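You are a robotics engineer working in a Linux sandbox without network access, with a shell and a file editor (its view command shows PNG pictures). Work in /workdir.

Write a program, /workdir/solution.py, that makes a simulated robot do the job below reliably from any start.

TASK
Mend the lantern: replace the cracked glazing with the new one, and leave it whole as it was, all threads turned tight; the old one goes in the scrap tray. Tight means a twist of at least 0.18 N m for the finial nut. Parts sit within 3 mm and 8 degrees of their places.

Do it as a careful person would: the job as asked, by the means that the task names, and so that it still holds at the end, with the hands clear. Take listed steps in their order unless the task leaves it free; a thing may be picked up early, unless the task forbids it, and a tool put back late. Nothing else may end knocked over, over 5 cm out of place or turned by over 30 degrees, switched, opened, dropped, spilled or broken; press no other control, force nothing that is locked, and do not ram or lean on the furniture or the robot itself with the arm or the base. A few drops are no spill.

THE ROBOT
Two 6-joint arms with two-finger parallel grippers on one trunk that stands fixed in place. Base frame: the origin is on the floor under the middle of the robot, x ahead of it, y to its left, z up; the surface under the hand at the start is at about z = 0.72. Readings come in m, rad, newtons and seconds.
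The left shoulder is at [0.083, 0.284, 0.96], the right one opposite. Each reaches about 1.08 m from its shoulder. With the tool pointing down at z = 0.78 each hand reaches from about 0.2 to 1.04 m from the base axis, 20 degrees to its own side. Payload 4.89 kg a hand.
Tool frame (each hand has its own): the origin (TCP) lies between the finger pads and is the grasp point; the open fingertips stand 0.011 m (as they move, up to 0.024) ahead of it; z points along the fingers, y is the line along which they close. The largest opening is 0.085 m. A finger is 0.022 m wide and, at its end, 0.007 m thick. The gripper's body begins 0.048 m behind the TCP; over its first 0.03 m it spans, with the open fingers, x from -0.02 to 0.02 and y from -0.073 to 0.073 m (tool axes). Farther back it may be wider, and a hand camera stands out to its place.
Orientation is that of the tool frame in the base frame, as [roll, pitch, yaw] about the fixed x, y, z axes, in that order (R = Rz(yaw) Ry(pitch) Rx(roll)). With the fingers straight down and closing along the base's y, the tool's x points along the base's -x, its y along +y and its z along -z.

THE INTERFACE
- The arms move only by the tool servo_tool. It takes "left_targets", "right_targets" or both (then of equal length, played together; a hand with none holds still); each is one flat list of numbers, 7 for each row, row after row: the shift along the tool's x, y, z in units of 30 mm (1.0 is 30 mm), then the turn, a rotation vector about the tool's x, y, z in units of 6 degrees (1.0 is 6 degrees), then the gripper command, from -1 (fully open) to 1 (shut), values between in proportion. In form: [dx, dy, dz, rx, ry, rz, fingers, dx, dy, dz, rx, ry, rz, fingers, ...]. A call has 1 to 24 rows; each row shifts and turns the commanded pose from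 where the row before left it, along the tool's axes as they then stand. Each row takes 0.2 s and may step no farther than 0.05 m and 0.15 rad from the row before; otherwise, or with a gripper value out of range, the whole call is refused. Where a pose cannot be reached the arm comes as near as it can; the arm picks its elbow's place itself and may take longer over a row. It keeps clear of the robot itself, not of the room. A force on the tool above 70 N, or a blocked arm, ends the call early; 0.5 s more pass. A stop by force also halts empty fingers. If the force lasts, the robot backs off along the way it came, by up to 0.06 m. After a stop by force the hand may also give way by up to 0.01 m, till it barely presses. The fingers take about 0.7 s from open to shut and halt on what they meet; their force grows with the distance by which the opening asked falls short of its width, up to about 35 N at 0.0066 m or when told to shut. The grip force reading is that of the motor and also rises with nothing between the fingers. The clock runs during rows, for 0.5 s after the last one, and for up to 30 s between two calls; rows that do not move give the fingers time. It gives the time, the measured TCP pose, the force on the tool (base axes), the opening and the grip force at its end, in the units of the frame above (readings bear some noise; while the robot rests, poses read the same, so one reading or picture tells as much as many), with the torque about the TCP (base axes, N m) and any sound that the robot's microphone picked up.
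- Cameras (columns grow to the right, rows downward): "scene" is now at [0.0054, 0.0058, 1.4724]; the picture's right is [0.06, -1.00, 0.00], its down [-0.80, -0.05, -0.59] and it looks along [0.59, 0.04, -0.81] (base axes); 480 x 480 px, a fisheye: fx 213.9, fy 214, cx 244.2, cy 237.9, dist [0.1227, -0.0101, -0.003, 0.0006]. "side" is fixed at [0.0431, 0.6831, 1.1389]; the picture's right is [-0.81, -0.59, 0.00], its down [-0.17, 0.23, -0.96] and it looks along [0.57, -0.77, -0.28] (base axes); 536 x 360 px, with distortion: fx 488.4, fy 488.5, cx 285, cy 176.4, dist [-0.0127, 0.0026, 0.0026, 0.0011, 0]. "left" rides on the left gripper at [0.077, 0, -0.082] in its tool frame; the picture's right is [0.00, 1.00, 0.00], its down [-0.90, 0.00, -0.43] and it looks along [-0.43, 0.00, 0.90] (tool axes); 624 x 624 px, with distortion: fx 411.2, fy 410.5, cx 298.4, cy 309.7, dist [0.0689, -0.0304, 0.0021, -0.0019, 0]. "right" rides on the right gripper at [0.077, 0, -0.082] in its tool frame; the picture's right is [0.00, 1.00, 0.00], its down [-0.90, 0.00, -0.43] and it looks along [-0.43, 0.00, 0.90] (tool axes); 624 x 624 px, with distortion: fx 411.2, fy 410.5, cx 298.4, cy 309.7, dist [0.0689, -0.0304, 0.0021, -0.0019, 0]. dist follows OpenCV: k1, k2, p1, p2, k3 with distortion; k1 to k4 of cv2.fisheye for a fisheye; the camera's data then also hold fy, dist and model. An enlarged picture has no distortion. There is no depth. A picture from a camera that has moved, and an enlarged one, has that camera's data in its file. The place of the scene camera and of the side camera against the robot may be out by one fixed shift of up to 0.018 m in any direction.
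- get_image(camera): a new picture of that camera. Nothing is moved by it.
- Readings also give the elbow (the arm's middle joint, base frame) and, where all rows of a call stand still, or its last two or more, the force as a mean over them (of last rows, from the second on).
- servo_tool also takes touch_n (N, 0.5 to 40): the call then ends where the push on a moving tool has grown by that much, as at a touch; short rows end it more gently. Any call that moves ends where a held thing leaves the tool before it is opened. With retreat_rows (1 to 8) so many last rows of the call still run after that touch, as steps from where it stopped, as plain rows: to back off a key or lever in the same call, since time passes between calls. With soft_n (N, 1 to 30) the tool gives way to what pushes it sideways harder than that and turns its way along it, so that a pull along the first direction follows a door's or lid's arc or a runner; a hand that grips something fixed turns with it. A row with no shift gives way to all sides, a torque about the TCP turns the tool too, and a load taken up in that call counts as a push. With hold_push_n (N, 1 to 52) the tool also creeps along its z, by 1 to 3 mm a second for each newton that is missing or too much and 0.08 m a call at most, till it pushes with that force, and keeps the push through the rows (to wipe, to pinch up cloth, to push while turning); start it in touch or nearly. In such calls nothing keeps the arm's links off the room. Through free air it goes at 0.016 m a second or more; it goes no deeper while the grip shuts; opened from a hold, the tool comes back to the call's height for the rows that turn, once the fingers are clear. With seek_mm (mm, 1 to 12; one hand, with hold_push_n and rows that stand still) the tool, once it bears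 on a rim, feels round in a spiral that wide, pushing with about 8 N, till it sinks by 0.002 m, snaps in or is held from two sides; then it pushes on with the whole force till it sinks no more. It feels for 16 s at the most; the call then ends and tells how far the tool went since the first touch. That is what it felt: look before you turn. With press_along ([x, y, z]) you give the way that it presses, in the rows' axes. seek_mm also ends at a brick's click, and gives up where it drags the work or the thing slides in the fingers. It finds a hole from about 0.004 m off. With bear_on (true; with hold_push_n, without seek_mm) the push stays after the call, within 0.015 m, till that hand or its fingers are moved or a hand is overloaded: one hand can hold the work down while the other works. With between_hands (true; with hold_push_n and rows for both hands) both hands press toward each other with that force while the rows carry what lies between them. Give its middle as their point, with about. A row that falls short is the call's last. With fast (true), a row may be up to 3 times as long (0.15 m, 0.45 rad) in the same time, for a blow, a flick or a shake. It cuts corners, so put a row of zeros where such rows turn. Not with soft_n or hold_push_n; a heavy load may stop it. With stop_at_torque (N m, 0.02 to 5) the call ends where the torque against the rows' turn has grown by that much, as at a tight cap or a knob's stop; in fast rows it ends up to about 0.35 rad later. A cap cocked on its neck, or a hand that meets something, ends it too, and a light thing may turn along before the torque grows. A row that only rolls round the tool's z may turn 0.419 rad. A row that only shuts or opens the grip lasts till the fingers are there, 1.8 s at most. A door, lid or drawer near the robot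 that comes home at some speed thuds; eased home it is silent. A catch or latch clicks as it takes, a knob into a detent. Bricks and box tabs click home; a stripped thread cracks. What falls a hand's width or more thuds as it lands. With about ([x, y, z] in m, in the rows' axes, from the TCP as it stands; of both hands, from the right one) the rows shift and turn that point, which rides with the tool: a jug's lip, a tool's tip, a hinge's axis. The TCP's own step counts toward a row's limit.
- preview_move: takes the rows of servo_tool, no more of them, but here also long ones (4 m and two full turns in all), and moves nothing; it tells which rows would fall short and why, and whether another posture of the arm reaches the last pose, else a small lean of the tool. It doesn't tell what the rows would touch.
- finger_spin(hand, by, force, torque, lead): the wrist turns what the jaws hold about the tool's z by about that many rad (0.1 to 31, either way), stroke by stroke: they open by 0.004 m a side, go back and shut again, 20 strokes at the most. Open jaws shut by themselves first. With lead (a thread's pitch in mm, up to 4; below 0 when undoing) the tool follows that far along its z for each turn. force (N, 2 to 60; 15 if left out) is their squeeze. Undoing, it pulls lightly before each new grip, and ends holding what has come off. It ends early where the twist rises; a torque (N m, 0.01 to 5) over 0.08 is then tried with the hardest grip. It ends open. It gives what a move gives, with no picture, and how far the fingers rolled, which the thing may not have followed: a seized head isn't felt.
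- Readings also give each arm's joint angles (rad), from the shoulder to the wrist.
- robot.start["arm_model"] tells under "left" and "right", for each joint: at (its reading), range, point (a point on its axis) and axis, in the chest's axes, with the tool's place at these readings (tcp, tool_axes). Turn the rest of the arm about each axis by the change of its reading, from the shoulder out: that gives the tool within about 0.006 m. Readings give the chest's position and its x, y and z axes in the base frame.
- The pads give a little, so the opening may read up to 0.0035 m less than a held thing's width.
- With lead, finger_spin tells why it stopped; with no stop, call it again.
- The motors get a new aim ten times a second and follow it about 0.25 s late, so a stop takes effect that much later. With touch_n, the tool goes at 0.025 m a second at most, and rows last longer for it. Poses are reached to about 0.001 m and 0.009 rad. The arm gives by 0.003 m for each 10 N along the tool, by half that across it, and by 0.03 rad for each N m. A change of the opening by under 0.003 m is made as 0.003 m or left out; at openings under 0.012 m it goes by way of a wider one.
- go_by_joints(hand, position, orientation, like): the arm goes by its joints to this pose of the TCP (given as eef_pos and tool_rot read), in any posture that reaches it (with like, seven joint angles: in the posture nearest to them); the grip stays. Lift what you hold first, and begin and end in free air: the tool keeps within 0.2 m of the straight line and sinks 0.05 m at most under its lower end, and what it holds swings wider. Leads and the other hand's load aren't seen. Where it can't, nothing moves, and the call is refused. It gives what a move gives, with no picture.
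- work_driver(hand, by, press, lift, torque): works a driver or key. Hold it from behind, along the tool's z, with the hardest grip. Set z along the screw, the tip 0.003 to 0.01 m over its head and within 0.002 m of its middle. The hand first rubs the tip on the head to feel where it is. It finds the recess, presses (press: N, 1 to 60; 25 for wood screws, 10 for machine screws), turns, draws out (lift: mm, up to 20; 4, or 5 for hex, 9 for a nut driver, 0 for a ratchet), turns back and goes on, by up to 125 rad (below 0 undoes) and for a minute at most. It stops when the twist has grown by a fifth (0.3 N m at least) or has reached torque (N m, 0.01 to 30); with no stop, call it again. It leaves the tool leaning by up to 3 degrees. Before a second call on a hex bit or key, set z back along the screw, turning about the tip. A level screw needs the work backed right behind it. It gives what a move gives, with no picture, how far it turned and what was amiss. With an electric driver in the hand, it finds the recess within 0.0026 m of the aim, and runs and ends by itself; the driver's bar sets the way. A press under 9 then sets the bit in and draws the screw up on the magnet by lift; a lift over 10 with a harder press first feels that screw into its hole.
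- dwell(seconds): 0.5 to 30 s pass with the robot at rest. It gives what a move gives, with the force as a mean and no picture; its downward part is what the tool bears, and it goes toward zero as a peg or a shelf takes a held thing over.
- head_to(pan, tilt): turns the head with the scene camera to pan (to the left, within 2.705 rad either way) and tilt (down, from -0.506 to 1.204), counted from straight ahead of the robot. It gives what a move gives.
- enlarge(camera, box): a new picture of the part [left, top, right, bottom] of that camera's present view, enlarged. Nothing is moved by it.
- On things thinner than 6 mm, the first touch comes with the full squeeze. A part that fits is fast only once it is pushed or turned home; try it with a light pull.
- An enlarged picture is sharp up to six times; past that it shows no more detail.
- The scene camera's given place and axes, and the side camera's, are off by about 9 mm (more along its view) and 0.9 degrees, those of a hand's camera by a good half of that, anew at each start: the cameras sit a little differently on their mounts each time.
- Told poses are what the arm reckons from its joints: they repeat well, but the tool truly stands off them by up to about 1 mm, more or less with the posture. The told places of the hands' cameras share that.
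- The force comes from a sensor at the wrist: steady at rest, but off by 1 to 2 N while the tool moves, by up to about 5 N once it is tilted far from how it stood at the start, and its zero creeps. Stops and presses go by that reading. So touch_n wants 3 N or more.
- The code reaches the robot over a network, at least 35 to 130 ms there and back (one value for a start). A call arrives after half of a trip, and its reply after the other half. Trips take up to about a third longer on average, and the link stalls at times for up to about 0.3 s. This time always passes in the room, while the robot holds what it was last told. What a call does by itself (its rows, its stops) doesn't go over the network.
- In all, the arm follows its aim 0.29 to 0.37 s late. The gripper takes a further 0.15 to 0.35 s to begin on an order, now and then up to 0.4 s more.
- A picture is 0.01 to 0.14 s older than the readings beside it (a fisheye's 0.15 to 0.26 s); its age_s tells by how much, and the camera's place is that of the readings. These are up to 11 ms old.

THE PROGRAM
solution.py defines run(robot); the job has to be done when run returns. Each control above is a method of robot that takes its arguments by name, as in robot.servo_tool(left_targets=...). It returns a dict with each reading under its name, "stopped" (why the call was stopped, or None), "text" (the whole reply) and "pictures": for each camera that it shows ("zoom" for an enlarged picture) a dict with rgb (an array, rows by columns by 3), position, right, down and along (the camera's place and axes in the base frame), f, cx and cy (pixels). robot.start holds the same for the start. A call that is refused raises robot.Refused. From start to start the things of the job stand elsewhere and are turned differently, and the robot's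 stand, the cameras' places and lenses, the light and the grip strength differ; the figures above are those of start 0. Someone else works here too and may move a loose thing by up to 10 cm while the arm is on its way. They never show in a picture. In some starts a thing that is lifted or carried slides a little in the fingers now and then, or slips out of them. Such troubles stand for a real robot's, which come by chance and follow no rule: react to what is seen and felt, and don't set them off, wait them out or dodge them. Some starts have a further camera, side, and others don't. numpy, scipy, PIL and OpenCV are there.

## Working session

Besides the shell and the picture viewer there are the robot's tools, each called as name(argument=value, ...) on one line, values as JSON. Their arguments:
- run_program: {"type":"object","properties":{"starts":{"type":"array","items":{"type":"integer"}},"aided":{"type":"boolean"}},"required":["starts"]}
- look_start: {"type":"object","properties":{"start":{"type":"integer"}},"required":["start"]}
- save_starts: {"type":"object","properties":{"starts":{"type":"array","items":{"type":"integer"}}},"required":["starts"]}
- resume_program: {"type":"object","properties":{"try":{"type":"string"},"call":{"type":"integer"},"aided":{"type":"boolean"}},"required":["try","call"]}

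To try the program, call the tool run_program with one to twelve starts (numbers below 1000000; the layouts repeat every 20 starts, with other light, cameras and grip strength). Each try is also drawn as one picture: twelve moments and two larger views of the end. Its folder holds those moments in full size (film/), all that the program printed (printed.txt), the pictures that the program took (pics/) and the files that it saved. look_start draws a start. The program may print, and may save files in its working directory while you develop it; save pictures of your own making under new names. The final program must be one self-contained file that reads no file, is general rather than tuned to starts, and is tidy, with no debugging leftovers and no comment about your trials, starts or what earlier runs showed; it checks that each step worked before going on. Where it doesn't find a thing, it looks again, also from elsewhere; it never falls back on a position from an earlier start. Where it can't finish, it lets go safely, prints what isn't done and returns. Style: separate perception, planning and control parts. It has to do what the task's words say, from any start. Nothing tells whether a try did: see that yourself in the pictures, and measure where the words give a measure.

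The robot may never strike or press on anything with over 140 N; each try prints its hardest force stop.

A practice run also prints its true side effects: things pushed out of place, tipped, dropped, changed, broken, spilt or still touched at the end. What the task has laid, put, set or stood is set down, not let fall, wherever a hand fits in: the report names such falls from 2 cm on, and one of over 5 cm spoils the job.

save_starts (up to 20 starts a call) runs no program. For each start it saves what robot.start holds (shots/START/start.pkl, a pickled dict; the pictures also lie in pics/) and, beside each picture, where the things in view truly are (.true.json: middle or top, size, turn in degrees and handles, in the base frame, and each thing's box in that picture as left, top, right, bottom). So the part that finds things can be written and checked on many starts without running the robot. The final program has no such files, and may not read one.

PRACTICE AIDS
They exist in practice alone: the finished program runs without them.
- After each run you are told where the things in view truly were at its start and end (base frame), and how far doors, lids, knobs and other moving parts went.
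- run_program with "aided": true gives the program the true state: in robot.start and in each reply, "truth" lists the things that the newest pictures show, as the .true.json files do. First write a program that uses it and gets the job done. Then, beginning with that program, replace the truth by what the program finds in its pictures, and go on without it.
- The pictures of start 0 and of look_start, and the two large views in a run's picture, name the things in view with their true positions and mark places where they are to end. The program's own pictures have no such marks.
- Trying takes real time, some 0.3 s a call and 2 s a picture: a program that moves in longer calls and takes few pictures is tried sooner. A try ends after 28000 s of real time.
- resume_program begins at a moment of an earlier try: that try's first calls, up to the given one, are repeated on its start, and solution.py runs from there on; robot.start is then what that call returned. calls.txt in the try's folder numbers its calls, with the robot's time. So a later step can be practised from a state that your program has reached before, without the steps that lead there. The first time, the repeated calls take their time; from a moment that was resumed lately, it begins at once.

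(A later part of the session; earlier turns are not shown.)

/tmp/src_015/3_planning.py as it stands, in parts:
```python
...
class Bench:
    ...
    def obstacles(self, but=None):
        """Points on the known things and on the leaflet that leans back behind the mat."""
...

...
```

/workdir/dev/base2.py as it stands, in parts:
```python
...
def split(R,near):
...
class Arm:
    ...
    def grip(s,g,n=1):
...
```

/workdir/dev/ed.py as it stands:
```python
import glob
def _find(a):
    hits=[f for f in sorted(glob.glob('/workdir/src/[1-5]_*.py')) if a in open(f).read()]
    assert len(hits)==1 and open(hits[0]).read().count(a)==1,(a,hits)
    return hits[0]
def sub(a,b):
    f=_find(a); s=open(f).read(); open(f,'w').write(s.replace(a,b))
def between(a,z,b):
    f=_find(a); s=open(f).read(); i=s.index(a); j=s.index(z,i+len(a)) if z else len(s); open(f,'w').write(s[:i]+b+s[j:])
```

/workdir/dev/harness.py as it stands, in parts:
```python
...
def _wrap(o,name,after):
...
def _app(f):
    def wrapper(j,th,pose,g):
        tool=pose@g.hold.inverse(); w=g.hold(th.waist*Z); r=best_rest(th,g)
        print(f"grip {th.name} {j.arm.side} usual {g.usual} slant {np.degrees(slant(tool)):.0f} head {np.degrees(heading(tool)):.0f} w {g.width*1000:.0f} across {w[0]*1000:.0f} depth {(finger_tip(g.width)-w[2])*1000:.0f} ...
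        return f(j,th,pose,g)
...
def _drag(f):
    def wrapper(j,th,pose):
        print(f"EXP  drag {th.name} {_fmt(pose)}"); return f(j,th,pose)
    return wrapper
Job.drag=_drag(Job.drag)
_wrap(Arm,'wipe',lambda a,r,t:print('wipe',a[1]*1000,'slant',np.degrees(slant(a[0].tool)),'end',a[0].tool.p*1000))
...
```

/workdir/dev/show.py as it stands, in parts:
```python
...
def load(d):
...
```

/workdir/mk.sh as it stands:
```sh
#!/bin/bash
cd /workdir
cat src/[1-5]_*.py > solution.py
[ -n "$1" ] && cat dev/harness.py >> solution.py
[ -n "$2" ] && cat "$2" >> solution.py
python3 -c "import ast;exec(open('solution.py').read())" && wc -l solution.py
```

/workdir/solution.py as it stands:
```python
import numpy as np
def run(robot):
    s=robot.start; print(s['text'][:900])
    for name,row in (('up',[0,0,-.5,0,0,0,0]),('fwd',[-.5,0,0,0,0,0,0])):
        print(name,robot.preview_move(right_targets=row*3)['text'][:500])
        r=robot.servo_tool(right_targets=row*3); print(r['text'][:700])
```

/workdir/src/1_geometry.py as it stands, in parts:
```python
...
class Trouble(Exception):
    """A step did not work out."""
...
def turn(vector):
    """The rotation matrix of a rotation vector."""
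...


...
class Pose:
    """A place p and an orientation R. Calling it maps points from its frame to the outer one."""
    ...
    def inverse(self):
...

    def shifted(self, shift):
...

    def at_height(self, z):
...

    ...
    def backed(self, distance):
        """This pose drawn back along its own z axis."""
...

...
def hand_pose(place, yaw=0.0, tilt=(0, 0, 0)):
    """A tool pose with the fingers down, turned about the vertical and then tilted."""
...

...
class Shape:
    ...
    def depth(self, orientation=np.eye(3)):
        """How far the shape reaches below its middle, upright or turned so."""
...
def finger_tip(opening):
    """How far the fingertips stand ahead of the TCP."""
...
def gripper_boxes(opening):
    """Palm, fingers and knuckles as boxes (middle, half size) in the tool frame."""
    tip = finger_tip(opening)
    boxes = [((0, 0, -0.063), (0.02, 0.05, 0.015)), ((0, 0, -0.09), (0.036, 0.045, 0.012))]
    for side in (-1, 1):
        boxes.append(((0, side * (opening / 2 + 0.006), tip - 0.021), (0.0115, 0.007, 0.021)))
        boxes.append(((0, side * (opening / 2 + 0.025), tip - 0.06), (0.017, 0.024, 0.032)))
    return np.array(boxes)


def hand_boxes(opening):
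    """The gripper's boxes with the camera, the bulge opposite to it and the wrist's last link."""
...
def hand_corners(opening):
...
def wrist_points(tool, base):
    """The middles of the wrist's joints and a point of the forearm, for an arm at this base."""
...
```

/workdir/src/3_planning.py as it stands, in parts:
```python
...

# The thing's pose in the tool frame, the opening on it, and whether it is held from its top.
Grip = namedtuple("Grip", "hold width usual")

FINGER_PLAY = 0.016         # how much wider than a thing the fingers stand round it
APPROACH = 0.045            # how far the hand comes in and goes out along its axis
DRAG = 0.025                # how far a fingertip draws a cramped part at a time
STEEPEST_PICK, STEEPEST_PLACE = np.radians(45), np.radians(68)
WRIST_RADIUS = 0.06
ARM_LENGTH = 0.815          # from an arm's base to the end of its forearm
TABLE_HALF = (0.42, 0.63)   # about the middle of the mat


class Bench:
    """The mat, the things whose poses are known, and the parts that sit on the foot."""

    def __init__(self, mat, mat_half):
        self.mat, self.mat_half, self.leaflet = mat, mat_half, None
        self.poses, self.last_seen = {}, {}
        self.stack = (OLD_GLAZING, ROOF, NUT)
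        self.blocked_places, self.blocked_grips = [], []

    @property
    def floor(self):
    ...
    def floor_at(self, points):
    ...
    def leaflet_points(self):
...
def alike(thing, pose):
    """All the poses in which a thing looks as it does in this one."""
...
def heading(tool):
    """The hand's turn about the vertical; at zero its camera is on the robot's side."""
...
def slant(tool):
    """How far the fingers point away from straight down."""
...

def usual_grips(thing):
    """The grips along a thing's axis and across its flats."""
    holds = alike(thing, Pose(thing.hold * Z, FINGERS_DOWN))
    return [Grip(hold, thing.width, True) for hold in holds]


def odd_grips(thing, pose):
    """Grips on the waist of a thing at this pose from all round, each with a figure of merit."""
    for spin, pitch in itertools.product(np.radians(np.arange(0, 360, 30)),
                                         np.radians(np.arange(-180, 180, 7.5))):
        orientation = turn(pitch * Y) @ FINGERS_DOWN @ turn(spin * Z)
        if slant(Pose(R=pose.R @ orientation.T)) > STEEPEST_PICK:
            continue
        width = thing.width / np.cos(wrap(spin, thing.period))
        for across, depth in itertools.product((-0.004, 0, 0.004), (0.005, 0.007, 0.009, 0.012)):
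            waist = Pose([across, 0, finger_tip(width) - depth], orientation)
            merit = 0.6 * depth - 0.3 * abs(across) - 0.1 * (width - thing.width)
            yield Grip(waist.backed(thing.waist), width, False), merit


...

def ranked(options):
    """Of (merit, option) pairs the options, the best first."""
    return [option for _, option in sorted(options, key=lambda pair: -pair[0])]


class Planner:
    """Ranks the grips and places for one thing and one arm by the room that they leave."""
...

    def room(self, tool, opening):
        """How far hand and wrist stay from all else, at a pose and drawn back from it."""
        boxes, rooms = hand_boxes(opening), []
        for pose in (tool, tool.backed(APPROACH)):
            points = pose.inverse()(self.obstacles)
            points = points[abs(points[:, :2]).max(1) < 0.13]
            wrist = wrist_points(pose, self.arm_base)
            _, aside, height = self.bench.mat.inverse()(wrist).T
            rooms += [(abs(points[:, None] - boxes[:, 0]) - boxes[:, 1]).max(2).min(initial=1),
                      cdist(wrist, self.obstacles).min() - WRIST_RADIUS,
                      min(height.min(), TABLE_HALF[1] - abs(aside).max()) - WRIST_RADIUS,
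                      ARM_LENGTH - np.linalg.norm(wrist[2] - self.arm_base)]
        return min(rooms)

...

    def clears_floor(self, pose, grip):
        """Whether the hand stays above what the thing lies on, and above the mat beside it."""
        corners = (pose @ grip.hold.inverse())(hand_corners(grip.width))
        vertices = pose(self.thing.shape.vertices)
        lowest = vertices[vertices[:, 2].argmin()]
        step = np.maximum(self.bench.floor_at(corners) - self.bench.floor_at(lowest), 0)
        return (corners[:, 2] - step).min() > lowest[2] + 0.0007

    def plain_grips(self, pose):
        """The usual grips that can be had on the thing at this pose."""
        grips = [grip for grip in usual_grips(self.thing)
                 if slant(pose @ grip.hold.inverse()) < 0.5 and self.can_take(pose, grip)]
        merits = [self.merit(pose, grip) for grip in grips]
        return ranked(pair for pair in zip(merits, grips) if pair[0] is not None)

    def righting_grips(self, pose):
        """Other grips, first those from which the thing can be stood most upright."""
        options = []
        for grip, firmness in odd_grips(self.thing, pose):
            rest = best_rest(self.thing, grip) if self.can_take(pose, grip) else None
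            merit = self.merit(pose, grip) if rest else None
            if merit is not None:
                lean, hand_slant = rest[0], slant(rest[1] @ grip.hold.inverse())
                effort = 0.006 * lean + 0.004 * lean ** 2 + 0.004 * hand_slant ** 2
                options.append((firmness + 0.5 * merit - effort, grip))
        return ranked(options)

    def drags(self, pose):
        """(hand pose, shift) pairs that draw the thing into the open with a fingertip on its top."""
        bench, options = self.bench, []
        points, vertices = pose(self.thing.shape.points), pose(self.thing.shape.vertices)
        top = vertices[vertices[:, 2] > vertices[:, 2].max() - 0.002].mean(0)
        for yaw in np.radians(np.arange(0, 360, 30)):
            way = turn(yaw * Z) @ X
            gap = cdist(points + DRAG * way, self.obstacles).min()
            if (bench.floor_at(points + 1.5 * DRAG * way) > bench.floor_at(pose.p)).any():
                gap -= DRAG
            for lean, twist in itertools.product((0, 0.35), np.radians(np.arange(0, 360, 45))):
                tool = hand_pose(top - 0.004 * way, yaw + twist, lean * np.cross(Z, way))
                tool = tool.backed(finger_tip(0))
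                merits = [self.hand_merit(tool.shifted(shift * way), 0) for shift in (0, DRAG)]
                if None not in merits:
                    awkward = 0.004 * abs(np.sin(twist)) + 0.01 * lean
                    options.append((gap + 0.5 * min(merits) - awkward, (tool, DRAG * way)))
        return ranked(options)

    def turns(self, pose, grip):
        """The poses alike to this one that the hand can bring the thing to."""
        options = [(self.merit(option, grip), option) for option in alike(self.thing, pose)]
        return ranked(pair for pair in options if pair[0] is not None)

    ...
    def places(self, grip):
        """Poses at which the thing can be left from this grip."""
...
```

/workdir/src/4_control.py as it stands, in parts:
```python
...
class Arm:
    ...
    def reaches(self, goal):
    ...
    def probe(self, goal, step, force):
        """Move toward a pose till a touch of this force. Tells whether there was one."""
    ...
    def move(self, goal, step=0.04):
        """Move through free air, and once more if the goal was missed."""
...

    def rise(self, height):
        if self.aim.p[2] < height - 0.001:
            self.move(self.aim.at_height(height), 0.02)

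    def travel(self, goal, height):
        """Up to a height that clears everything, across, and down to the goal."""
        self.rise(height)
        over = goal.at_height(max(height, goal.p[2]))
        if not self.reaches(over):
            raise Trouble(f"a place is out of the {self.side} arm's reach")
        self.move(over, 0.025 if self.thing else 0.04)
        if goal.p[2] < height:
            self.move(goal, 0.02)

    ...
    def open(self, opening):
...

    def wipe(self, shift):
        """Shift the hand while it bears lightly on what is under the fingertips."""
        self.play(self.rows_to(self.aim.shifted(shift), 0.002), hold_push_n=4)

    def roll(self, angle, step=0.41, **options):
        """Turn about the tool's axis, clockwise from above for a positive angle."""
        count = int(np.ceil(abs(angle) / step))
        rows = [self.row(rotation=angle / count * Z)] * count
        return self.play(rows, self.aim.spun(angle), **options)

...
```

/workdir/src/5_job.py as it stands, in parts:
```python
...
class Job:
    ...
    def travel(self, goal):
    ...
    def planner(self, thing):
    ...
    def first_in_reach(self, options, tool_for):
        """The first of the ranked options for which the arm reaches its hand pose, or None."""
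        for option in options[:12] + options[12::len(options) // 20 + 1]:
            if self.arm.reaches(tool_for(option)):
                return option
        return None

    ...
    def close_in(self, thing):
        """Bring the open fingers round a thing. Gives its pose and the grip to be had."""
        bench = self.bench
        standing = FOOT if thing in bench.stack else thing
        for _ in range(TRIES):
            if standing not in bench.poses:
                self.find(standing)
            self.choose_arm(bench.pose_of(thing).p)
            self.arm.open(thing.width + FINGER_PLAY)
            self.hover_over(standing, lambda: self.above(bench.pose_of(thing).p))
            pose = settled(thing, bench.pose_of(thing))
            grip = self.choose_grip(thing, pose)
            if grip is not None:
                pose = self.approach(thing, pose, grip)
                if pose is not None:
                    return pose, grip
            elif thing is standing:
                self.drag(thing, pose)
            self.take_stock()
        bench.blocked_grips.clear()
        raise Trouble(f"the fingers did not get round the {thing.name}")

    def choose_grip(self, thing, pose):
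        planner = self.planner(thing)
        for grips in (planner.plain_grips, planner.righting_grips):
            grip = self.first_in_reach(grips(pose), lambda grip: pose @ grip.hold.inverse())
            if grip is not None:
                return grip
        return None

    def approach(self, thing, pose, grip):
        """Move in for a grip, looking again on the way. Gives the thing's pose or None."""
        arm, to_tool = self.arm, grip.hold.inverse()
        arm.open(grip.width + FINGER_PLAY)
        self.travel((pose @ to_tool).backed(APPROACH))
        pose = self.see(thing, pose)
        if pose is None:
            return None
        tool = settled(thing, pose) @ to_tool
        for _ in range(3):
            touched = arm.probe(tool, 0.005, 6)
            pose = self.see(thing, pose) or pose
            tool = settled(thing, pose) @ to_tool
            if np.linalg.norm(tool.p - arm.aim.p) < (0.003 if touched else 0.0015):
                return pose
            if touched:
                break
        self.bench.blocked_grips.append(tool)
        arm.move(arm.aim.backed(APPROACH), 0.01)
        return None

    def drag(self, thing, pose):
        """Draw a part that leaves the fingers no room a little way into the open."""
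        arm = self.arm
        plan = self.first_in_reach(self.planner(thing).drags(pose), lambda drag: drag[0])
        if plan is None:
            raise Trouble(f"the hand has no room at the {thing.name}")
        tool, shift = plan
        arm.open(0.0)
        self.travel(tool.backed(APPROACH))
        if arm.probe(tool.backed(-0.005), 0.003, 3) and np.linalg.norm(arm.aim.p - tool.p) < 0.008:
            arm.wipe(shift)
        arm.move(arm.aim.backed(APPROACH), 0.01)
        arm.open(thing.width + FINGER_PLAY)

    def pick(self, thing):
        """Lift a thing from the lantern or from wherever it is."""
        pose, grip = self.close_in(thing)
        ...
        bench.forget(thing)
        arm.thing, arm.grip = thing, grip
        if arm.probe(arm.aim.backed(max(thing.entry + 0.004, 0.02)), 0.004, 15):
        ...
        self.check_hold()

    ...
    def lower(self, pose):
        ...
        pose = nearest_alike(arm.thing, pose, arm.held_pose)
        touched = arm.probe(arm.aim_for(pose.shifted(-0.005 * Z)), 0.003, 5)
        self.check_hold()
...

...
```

```bash
cd /workdir; python3 - <<'EOF'
import sys; sys.path.insert(0,'/workdir/dev')
from ed import *
sub('''DRAG = 0.025                # how far a fingertip draws a cramped part at a time
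''','')
sub('''ARM_LENGTH = 0.815          # from an arm's base to the end of its forearm
''','''ARM_SPAN = (0.22, 0.815)    # from an arm's base to the end of its forearm, folded and stretched
''')
between('''        for across, depth in itertools.product(''','''def ranked(''','''        for across, depth in itertools.product((-0.004, 0, 0.004), (0.006, 0.0075, 0.009, 0.012)):
            waist = Pose([across, 0, finger_tip(width) - depth], orientation)
            shallow = max(0.009 - depth, 0)
            merit = 0.6 * depth - 2000 * shallow ** 2 - 0.3 * abs(across) - 0.1 * (width - thing.width)
            yield Grip(waist.backed(thing.waist), width, False), merit


@functools.lru_cache(None)
def rests(thing):
    """The poses in which a thing may be left on a floor at the origin, in groups of one lean.

    From a lean of up to 30 degrees it rights itself; else it goes on a flat or stays on its head.
    """
    return {lean: [pose.at_height(thing.shape.depth(pose.R))
                   for pose in alike(thing, Pose(R=turn(lean * X)))]
            for lean in np.radians([0, 10, 20, 30, 90, 180])}


def best_rest(thing, grip):
    """The most upright rest from this grip as (cost, pose), or None.

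    Where the fingertips reach the floor first, the thing is let go a few millimetres over it.
    """
    tool, options = grip.hold.inverse(), []
    corners = tool(hand_corners(grip.width))
    for lean, poses in rests(thing).items():
        pose = min(poses, key=lambda pose: pose.R[2] @ tool.axis)
        gap, hand_slant = max(0.0005 - pose(corners)[:, 2].min(), 0), slant(pose @ tool)
        if gap < 0.007 and hand_slant < STEEPEST_PLACE:
            cost = 0.006 * lean + 0.004 * lean ** 2 + 0.004 * hand_slant ** 2 + gap
            options.append((cost, pose.shifted(gap * Z)))
    return min(options, key=lambda option: option[0], default=None)


''')
between('''    def room(self, tool, opening):''','''    def clears_floor(''','''    def room(self, tool, boxes):
        """How far the hand's boxes and the wrist stay from all else, at a pose and drawn back."""
        rooms = []
        for pose in (tool, tool.backed(APPROACH)):
            points = pose.inverse()(self.obstacles)
            points = points[abs(points[:, :2]).max(1) < 0.13]
            wrist = wrist_points(pose, self.arm_base)
            _, aside, height = self.bench.mat.inverse()(wrist).T
            span = wrist[2] - self.arm_base
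            rooms += [(abs(points[:, None] - boxes[:, 0]) - boxes[:, 1]).max(2).min(initial=1),
                      cdist(wrist, self.obstacles).min() - WRIST_RADIUS,
                      min(height.min(), TABLE_HALF[1] - abs(aside).max()) - WRIST_RADIUS,
                      np.linalg.norm(span[:2]) - ARM_SPAN[0], ARM_SPAN[1] - np.linalg.norm(span)]
        return min(rooms)

    def hand_merit(self, tool, boxes):
        """How well the hand stands at a pose; None where it has no room."""
        if slant(tool) > STEEPEST_PLACE + 0.1:
            return None
        room = self.room(tool, boxes)
        if room < -0.001:
            return None
        return min(room, 0.012) + 0.1 * min(room, 0.04) - 0.003 * (abs(heading(tool)) + slant(tool))

    def merit(self, pose, grip):
        """How well the hand stands, open and shut, with the thing at a pose."""
        boxes = np.concatenate([hand_boxes(grip.width + FINGER_PLAY), gripper_boxes(grip.width)])
        return self.hand_merit(pose @ grip.hold.inverse(), boxes)

    def is_blocked(self, pose, grip):
        """Whether the hand met something on its way to a grip much like this one."""
        offs = [tool.inverse() @ pose @ grip.hold.inverse() for tool in self.bench.blocked_grips]
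        return any(np.linalg.norm(off.p) < 0.01 and np.trace(off.R) > 2.8 for off in offs)

    def can_take(self, pose, grip):
        return self.clears_floor(pose, grip) and not self.is_blocked(pose, grip)

''')
sub('''                lean, hand_slant = rest[0], slant(rest[1] @ grip.hold.inverse())
                effort = 0.006 * lean + 0.004 * lean ** 2 + 0.004 * hand_slant ** 2
                options.append((firmness + 0.5 * merit - effort, grip))
''','''                options.append((firmness + 0.5 * merit - rest[0], grip))
''')
between('''    def drags(self, pose):''','''    def turns(''','''    def ways_out(self, pose):
        """Level shifts that bring the thing into the open, each with a figure of merit."""
        bench, vertices = self.bench, pose(self.thing.shape.vertices)
        middle = (vertices.min(0) + vertices.max(0)) / 2
        walls = self.obstacles[self.obstacles[:, 2] < vertices[:, 2].max(), :2]
        lengths = np.arange(0, 0.101, 0.005)
        for yaw in np.radians(np.arange(0, 360, 15)):
            way = turn(yaw * Z) @ X
            path = middle + lengths[:, None] * way
            to_rim = abs((abs(bench.mat.inverse()(path)[:, :2]) - bench.mat_half).max(1))
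            gaps = np.minimum(cdist(path[:, :2], walls).min(1), to_rim)
            clear = np.minimum.accumulate(gaps) > min(gaps[0], self.thing.shape.radius) - 0.002
            merits = (np.minimum(gaps, self.thing.shape.radius + 0.03) - 0.1 * lengths)[clear]
            if lengths[merits.argmax()] > 0.012:
                yield lengths[merits.argmax()] * way, merits.max()

    def pushes(self, pose):
        """(hand pose, shift) pairs with which the shut fingers shove the thing into the open."""
        vertices, boxes, options = pose(self.thing.shape.vertices), hand_boxes(0), []
        middle = (vertices.min(0) + vertices.max(0)) / 2
        middle[2] = max(self.bench.floor, vertices[:, 2].min()) + 0.003
        for shift, shift_merit in self.ways_out(pose):
            way = shift / np.linalg.norm(shift)
            start = middle + (((vertices - middle) @ way).min() - 0.016) * way
            stroke, side = shift + 0.005 * way, np.cross(Z, way)
            for aside, quarter, lean in itertools.product((0, -0.006, 0.006), range(4), (0, -0.3, 0.3)):
                yaw = np.arctan2(way[1], way[0]) + quarter * np.pi / 2
                tip = start + aside * side + 0.012 * abs(lean) * Z
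                tool = hand_pose(tip, yaw, lean * way).backed(finger_tip(0))
                merits = [self.hand_merit(tool.shifted(share * stroke), boxes)
                          for share in (0, 0.25, 0.5, 0.75, 1)]
                if None not in merits:
                    awkward = 0.4 * abs(aside) + 0.01 * abs(lean)
                    options.append((shift_merit + min(merits) - awkward, (tool, stroke)))
        return ranked(options)

''')
between('''    def drag(self, thing, pose):''','''    def pick(self''','''    def push_out(self, thing, pose):
        """Shove a part that leaves the fingers no room into the open."""
        arm = self.arm
        push = self.first_in_reach(self.planner(thing).pushes(pose), lambda push: push[0])
        if push is None:
            raise Trouble(f"the hand has no room at the {thing.name}")
        tool, stroke = push
        arm.open(0.0)
        self.travel(tool.backed(APPROACH))
        if not arm.probe(tool, 0.005, 4):
            arm.probe(tool.shifted(stroke), 0.004, 6)
        arm.move(arm.aim.backed(APPROACH), 0.01)
        arm.open(thing.width + FINGER_PLAY)

''')
sub('self.drag(thing, pose)','self.push_out(thing, pose)')
between('''    def wipe(self, shift):''','''    def roll(''','')
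between('''    def rise(self, height):''','''    def travel(self, goal, height)''','''    def rise(self, height):
        """Go straight up or, where the arm is too folded or stretched for that, aslant."""
        if self.aim.p[2] < height - 0.001:
            outward = (self.aim.p - self.base) * [1, 1, 0]
            goals = [self.aim.at_height(height).shifted(share * outward) for share in (0, 0.2, -0.1)]
            self.move(next(filter(self.reaches, goals), goals[0]), 0.02)

''')
sub('''            if self.arm.reaches(tool_for(option)):
''','''            tool = tool_for(option)
            if self.arm.reaches(tool) and self.arm.reaches(tool.backed(APPROACH)):
''')
sub('pose.shifted(-0.005 * Z)','pose.shifted(-0.015 * Z)')
import re
h=open('dev/harness.py').read()
h=h.replace("rest {r and np.degrees(r[0]):.0f} room {j.planner(th).room(tool,g.width+FINGER_PLAY)*1000:.1f}","rest {r and round(np.degrees(r[1].lean))} room {j.planner(th).room(tool,np.concatenate([hand_boxes(g.width+FINGER_PLAY),gripper_boxes(g.width)]))*1000:.1f}")
h=h.replace("EXP  drag","EXP  push").replace("Job.drag=_drag(Job.drag)","Job.push_out=_drag(Job.push_out)")
h=re.sub(r"_wrap\(Arm,'wipe'.*\n","_wrap(Planner,'pushes',lambda a,r,t:print('pushes',len(r),r and (r[0][0].p*1000,r[0][1]*1000,np.degrees([slant(r[0][0]),heading(r[0][0])])),f'cpu {t:.0f}'))\n",h)
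open('dev/harness.py','w').write(h)
EOF
./mk.sh dev dev/drop.py
cat > dev/t7.py <<'EOF'
import time,pickle,sys
exec(''.join(open(f'src/{n}.py').read() for n in ('1_geometry','2_perception','3_planning')))
np.set_printoptions(suppress=True,precision=1,linewidth=200)
def mk(L,gut=0.05):
    b=Bench(Pose([L[0]+.05,L[1],.729]),np.array([.125,.26])); b.leaflet=Pose([L[0]+.175+gut,L[1]-.04,.72])
    b.poses={FOOT:Pose([*L,.799]),TRAY:Pose([L[0],L[1]-.165,.74]),NEW_GLAZING:Pose([L[0]+.02,L[1]+.15,.757])}
    return b
s=pickle.load(open('shots/0/start.pkl','rb')); base=np.add(s["chest position"],s["arm_model"]['right']["point"][0])
def desc(th,pose,g):
    tool=pose@g.hold.inverse(); w=g.hold(th.waist*Z); r=best_rest(th,g)[1]
    return f"slant {np.degrees(slant(tool)):.0f} head {np.degrees(heading(tool)):.0f} w {g.width*1000:.0f} across {w[0]*1000:.0f} depth {(finger_tip(g.width)-w[2])*1000:.1f} rest {np.degrees(r.lean):.0f} fall {(r.p[2]-th.shape.depth(r.R))*1000:.1f}"
if __name__=='__main__':
  t=Pose([0.3746,-0.2565,0.768],Rotation.from_euler('xyz',[-3.115,0.396,-3.127]).as_matrix()); print('stuck span',(wrist_points(t,base)[2]-base)*1000, base*1000)
  lp=mk([.5,0]).leaflet_points(); print(lp.min(0)*1000,lp.max(0)*1000)
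  for L in ([.49,-.1],[.69,.05]):
    for th,lean,stack in ((NUT,0,2),(NUT,122,2),(NUT,90,2),(ROOF,0,1),(ROOF,180,1),(OLD_GLAZING,90,0)):
        b=mk(L); b.stack=b.stack[:stack]
        R=turn(.4*Z)@turn(np.radians(lean)*X); pose=Pose([L[0]+.12,L[1]-.12,.729+th.shape.depth(R)],R)
        for it in range(4):
            P=Planner(b,th,base); t=time.time(); gs=P.plain_grips(pose); plain=bool(gs); gs=gs or P.righting_grips(pose); t1=time.time()-t
            if not gs: print('none');break
            g=gs[0]; t=time.time(); pl=P.places(g); t2=time.time()-t; tool=pl[0]@g.hold.inverse()
            print(th.name,f"lean {np.degrees(pose.lean):.0f}",len(gs),desc(th,pose,g),'->',len(pl),(pl[0].p-[*L,.729])*1000,f"slant {np.degrees(slant(tool)):.0f}",f"{t1:.1f} {t2:.1f}")
            pose=pl[0]; pose=pose.at_height(b.floor_at(pose.p)+th.shape.depth(pose.R))
            if np.sin(pose.lean)<0.6 and (pose.lean<1 or th.reversible): break
EOF
python3 dev/t7.py
```

```text
1780 solution.py
stuck span [148.7  29.4  -6.7] [  59.8 -420.1  959.9]
[ 725. -250.  720.] [878.7 170.  985. ]
finial nut lean 0 12 slant 0 head -7 w 25 across 0 depth 5.0 rest 0 fall 0.0 -> 794 [ 115. -200.   15.] slant 0 0.0 1.6
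finial nut lean 122 142 slant 2 head -67 w 25 across 4 depth 9.0 rest 90 fall 0.0 -> 669 [ 115.  -160.    12.6] slant 30 0.4 1.8
finial nut lean 90 144 slant 15 head -0 w 25 across 0 depth 9.0 rest 30 fall 4.6 -> 394 [ 115.  -180.    21.5] slant 45 0.3 2.0
finial nut lean 90 140 slant 0 head 113 w 25 across -4 depth 9.0 rest 30 fall 1.0 -> 278 [ 115. -200.   18.] slant 60 0.4 2.3
roof lean 0 6 slant 0 head 23 w 56 across 0 depth 6.7 rest 0 fall 0.0 -> 779 [ 115. -200.   13.] slant 0 0.0 1.4
roof lean 180 1369 slant 30 head -7 w 65 across 4 depth 12.0 rest 90 fall 0.0 -> 268 [ 115. -200.   28.] slant 60 3.4 2.1
roof lean 90 343 slant 38 head -60 w 65 across 0 depth 12.0 rest 20 fall 0.0 -> 642 [ 115.  -200.    19.4] slant 32 0.7 1.7
cracked glazing lean 90 318 slant 15 head -67 w 58 across 0 depth 12.0 rest 160 fall 0.0 -> 475 [ 115.  -200.    34.9] slant 55 0.7 1.8
finial nut lean 0 12 slant 0 head -7 w 25 across 0 depth 5.0 rest 0 fall 0.0 -> 800 [ 115. -200.   15.] slant 0 0.0 1.5
finial nut lean 122 142 slant 2 head -67 w 25 across 4 depth 9.0 rest 90 fall 0.0 -> 612 [ 115.  -160.    12.6] slant 30 0.4 1.6
finial nut lean 90 130 slant 15 head -0 w 25 across 0 depth 9.0 rest 30 fall 4.6 -> 419 [ 115.  -180.    21.5] slant 45 0.3 1.8
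finial nut lean 90 140 slant 0 head 113 w 25 across -4 depth 9.0 rest 30 fall 1.0 -> 244 [ 115. -200.   18.] slant 60 0.4 2.1
roof lean 0 6 slant 0 head 23 w 56 across 0 depth 6.7 rest 0 fall 0.0 -> 805 [ 115. -200.   13.] slant 0 0.0 1.3
roof lean 180 1159 slant 30 head -7 w 65 across 4 depth 12.0 rest 90 fall 0.0 -> 240 [ 115. -200.   28.] slant 60 2.9 1.9
roof lean 90 319 slant 38 head -60 w 65 across 0 depth 12.0 rest 20 fall 0.0 -> 589 [-145.  -260.    10.4] slant 32 0.5 1.4
cracked glazing lean 90 312 slant 15 head -67 w 58 across 0 depth 12.0 rest 20 fall 0.0 -> 422 [ 115.  -180.    34.9] slant 55 0.6 1.7
```

```bash
cd /workdir; python3 - <<'EOF'
import sys; sys.path.insert(0,'/workdir/dev')
from ed import *
sub('''    From a lean of up to 30 degrees it rights itself; else it goes on a flat or stays on its head.
    """
''','''    From a small lean it rights itself; else it goes on a flat or stays on its head.
    """
    leans = [0, 10, 20, 30, 90, 180] + [45] * (thing is NUT)
''')
sub('''            for lean in np.radians([0, 10, 20, 30, 90, 180])}''','''            for lean in np.radians(leans)}''')
EOF
./mk.sh dev dev/drop.py; sed -i 's/if np.sin(pose.lean)<0.6 and/if np.sin(pose.lean)<0.8 and/; s/for L in (\[.49,-.1\],\[.69,.05\])/for L in ([.49,-.1],)/' dev/t7.py; python3 dev/t7.py | grep nut
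cat > dev/t10.py <<'EOF'
exec(open('dev/t7.py').read().split("if __name__")[0])
rng=np.random.default_rng(0)
# parts resting against something
for th,lean,stack in ((NUT,0,2),(NUT,122,2),(NUT,90,2),(ROOF,0,1),(ROOF,180,1),(OLD_GLAZING,90,0)):
  for where in ('tray','plate','gap','matedge','leaflet','intray'):
    res=[]
    for k in range(3):
        L=[rng.uniform(.49,.69),rng.uniform(-.1,.05)]; gut=rng.uniform(.03,.07); b=mk(L,gut); b.stack=b.stack[:stack]
        R=turn(rng.uniform(0,6.3)*Z)@turn(np.radians(lean)*X); v=th.shape.vertices@R.T; lo,hi=v.min(0),v.max(0); j=rng.uniform(-.03,.03)
        p={'tray':[.055-lo[0],-.165+j,.729],'plate':[.058-lo[0],j,.729],'gap':[j,-.058-hi[1],.729],'matedge':[.05+j,-.26-hi[1],.72],'leaflet':[.175+gut-hi[0]+.004,-.1+j,.72],'intray':[.0515-hi[0],-.165+j/2,.733]}[where]
        if where=='leaflet' and gut<hi[0]-lo[0]-.004 or where=='gap' and hi[1]-lo[1]>.052: continue
        pose=Pose(np.array(p)+[*L,-lo[2]],R); P=Planner(b,th,base)
        if P.plain_grips(pose): res.append('plain')
        elif P.righting_grips(pose): res.append('odd')
        else:
            t=time.time(); ps=P.pushes(pose); res.append(f"push{ps[0][1][:2]*1000}s{np.degrees(slant(ps[0][0])):.0f}({time.time()-t:.0f}s)" if ps else 'NONE')
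    print(th.name,lean,where,*res)
EOF
python3 dev/t10.py
```

```text
1781 solution.py
finial nut lean 0 12 slant 0 head -7 w 25 across 0 depth 5.0 rest 0 fall 0.0 -> 794 [ 115. -200.   15.] slant 0 0.0 2.0
finial nut lean 122 142 slant 17 head 113 w 25 across 0 depth 9.0 rest 45 fall 3.0 -> 269 [ 115.  -200.    20.3] slant 60 0.5 2.7
finial nut lean 90 140 slant 0 head -67 w 25 across 4 depth 9.0 rest 45 fall 0.2 -> 396 [ 115.  -180.    17.5] slant 45 0.6 2.5
finial nut 0 tray odd push[ 0. 60.]s0(4s) odd
finial nut 0 plate push[25.9 96.6]s17(6s) push[  0. 100.]s17(6s) push[ 0. 95.]s17(6s)
finial nut 0 gap push[105.   0.]s0(6s) push[105.   0.]s0(6s) push[105.   0.]s0(7s)
finial nut 0 matedge plain odd odd
finial nut 0 leaflet plain odd odd
finial nut 0 intray push[-9.1 33.8]s17(3s) push[-9.1 33.8]s17(3s) odd
finial nut 122 tray push[ 0. 55.]s0(5s) push[ 0. 65.]s0(4s) push[25.9 96.6]s17(4s)
finial nut 122 plate push[ 0. 90.]s17(6s) push[ 0. 90.]s17(7s) push[ 18.1 -67.6]s17(7s)
finial nut 122 gap odd push[105.   0.]s0(5s) odd
finial nut 122 matedge odd odd odd
finial nut 122 leaflet push[ -6.5 -24.1]s0(1s) push[-9.1 33.8]s0(1s) push[-16.8  62.8]s0(3s)
finial nut 122 intray push[-7.8 29. ]s17(3s) odd push[-6.5 24.1]s17(3s)
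finial nut 90 tray odd push[22.  82.1]s17(3s) push[ 0. 55.]s0(4s)
finial nut 90 plate push[  0. 100.]s17(6s) push[  0. 100.]s17(6s) push[ 0. 90.]s17(6s)
finial nut 90 gap push[ 53.1 -14.2]s17(4s) push[90.  0.]s0(4s) push[90.  0.]s0(3s)
finial nut 90 matedge push[ -0. -40.]s0(2s) push[ -0. -40.]s0(2s) odd
finial nut 90 leaflet push[-23.3  86.9]s0(3s) push[-24.6 -91.8]s0(3s) odd
finial nut 90 intray push[-6.5 24.1]s0(3s) odd NONE
roof 0 tray plain plain plain
roof 0 plate odd odd plain
roof 0 gap
roof 0 matedge plain plain plain
roof 0 leaflet
roof 0 intray NONE NONE NONE
roof 180 tray odd odd odd
roof 180 plate odd odd odd
roof 180 gap
roof 180 matedge odd odd odd
roof 180 leaflet odd odd odd
roof 180 intray odd odd NONE
cracked glazing 90 tray odd odd odd
cracked glazing 90 plate odd odd odd
cracked glazing 90 gap
cracked glazing 90 matedge odd odd odd
cracked glazing 90 leaflet push[-6.5 24.1]s17(1s)
cracked glazing 90 intray odd odd odd
```

```bash
cd /workdir; python3 - <<'EOF'
import sys; sys.path.insert(0,'/workdir/dev')
from ed import *
sub('''        boxes.append(((0, side * (opening / 2 + 0.006), tip - 0.021), (0.0115, 0.007, 0.021)))
''','''        boxes.append(((0, side * (opening / 2 + 0.0035), tip - 0.009), (0.0115, 0.0045, 0.009)))
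        boxes.append(((0, side * (opening / 2 + 0.006), tip - 0.03), (0.0115, 0.007, 0.012)))
''')
sub('''# The thing's pose in the tool frame, the opening on it, and whether it is held from its top.
Grip = namedtuple("Grip", "hold width usual")

FINGER_PLAY = 0.016         # how much wider than a thing the fingers stand round it
''','''FINGER_PLAY = 0.016         # how much wider than a thing the fingers stand round it
NARROW_PLAY = 0.007         # the same in a cramped place
''')
sub('''

class Bench:''','''
# The thing's pose in the tool frame, the opening on it, and whether it is held from its top.
Grip = namedtuple("Grip", "hold width usual play", defaults=[FINGER_PLAY])


class Bench:''')
sub('hand_boxes(grip.width + FINGER_PLAY), gripper','hand_boxes(grip.width + grip.play), gripper')
sub('''    def plain_grips(self, pose):
        """The usual grips that can be had on the thing at this pose."""
        grips = [grip for grip in usual_grips(self.thing)
''','''    def plain_grips(self, pose, play):
        """The usual grips that can be had on the thing at this pose."""
        grips = [grip for grip in usual_grips(self.thing, play)
''')
sub('''def usual_grips(thing):''','''def usual_grips(thing, play):''')
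sub('Grip(hold, thing.width, True)','Grip(hold, thing.width, True, play)')
sub('def odd_grips(thing, pose):','def odd_grips(thing, pose, play):')
sub('Grip(waist.backed(thing.waist), width, False)','Grip(waist.backed(thing.waist), width, False, play)')
sub('def righting_grips(self, pose):','def righting_grips(self, pose, play):')
sub('in odd_grips(self.thing, pose):','in odd_grips(self.thing, pose, play):')
sub('''        for grips in (planner.plain_grips, planner.righting_grips):
            grip = self.first_in_reach(grips(pose), lambda grip: pose @ grip.hold.inverse())
''','''        for grips, play in itertools.product((planner.plain_grips, planner.righting_grips),
                                             (FINGER_PLAY, NARROW_PLAY)):
            grip = self.first_in_reach(grips(pose, play), lambda grip: pose @ grip.hold.inverse())
''')
sub('arm.open(grip.width + FINGER_PLAY)','arm.open(grip.width + grip.play)')
sub('arm.thing, arm.grip = thing, grip','arm.thing, arm.grip = thing, grip._replace(play=FINGER_PLAY)')
EOF
sed -i 's/hand_boxes(g.width+FINGER_PLAY)/hand_boxes(g.width+g.play)/; s/usual {g.usual}/usual {g.usual} play {g.play*1000:.0f}/' dev/harness.py
sed -i 's/P.plain_grips(pose)/P.plain_grips(pose,NARROW_PLAY)/; s/P.righting_grips(pose)/P.righting_grips(pose,NARROW_PLAY)/' dev/t10.py dev/t7.py
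./mk.sh dev dev/drop.py; python3 dev/t10.py | grep "NONE\|intray\|gap\|122"
```

```text
1784 solution.py
finial nut 0 gap push[105.   0.]s0(7s) push[105.   0.]s0(7s) push[105.   0.]s0(6s)
finial nut 0 intray odd odd odd
finial nut 122 tray push[40.  0.]s0(5s) push[40.  0.]s0(4s) push[40.  0.]s0(3s)
finial nut 122 plate push[ 0. 90.]s17(7s) push[22.  82.1]s17(7s) odd
finial nut 122 gap odd push[105.   0.]s0(5s) odd
finial nut 122 matedge odd odd odd
finial nut 122 leaflet push[ -6.5 -24.1]s0(1s) push[-9.1 33.8]s0(1s) push[-16.8  62.8]s0(3s)
finial nut 122 intray push[-7.8 29. ]s0(3s) odd push[-10.4 -38.6]s0(4s)
finial nut 90 gap push[ 53.1 -14.2]s0(5s) push[90.  0.]s0(3s) push[90.  0.]s0(4s)
finial nut 90 intray push[-10.4 -38.6]s0(3s) odd push[ -5.2 -19.3]s0(4s)
roof 0 gap
roof 0 intray odd plain plain
roof 180 gap
roof 180 intray odd odd odd
cracked glazing 90 gap
cracked glazing 90 intray odd odd odd
```

```bash
cd /workdir; python3 - <<'EOF'
import sys; sys.path.insert(0,'/workdir/dev')
from ed import *
between('''            stroke, side = shift + 0.005 * way''','''        return ranked(options)

    def turns''','''            stroke, side = shift + 0.005 * way, np.cross(Z, way)
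            steps = np.linspace(0 * stroke, stroke, int(np.linalg.norm(stroke) / 0.004))
            for aside, quarter, lean in itertools.product((0, -0.006, 0.006), range(4), (0, -0.3, 0.3)):
                yaw = np.arctan2(way[1], way[0]) + quarter * np.pi / 2
                tip = start + aside * side + 0.012 * abs(lean) * Z
                tool = hand_pose(tip, yaw, lean * way).backed(finger_tip(0))
                if all(self.hand_merit(tool.shifted(step), boxes) is not None for step in steps):
                    merit = self.hand_merit(tool, boxes) - 0.4 * abs(aside) - 0.01 * abs(lean)
                    options.append((shift_merit + merit, (tool, stroke)))
''')
sub('''        middle[2] = max(self.bench.floor, vertices[:, 2].min()) + 0.003
''','''        middle[2] = max(self.bench.floor, vertices[:, 2].min()) + 0.0025
''')
EOF
./mk.sh dev dev/drop.py; python3 dev/t10.py | grep "NONE\|122"
```

```text
1783 solution.py
finial nut 122 tray push[ 37.5 -65. ]s17(3s) push[16.8 62.8]s0(3s) push[25.9 96.6]s0(4s)
finial nut 122 plate push[ 0. 90.]s17(4s) push[22.  82.1]s17(4s) odd
finial nut 122 gap odd push[105.   0.]s0(2s) odd
finial nut 122 matedge odd odd odd
finial nut 122 leaflet push[ -6.5 -24.1]s0(0s) push[-9.1 33.8]s0(1s) push[-16.8  62.8]s0(1s)
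finial nut 122 intray push[-7.8 29. ]s0(1s) odd push[-10.4 -38.6]s0(1s)
```

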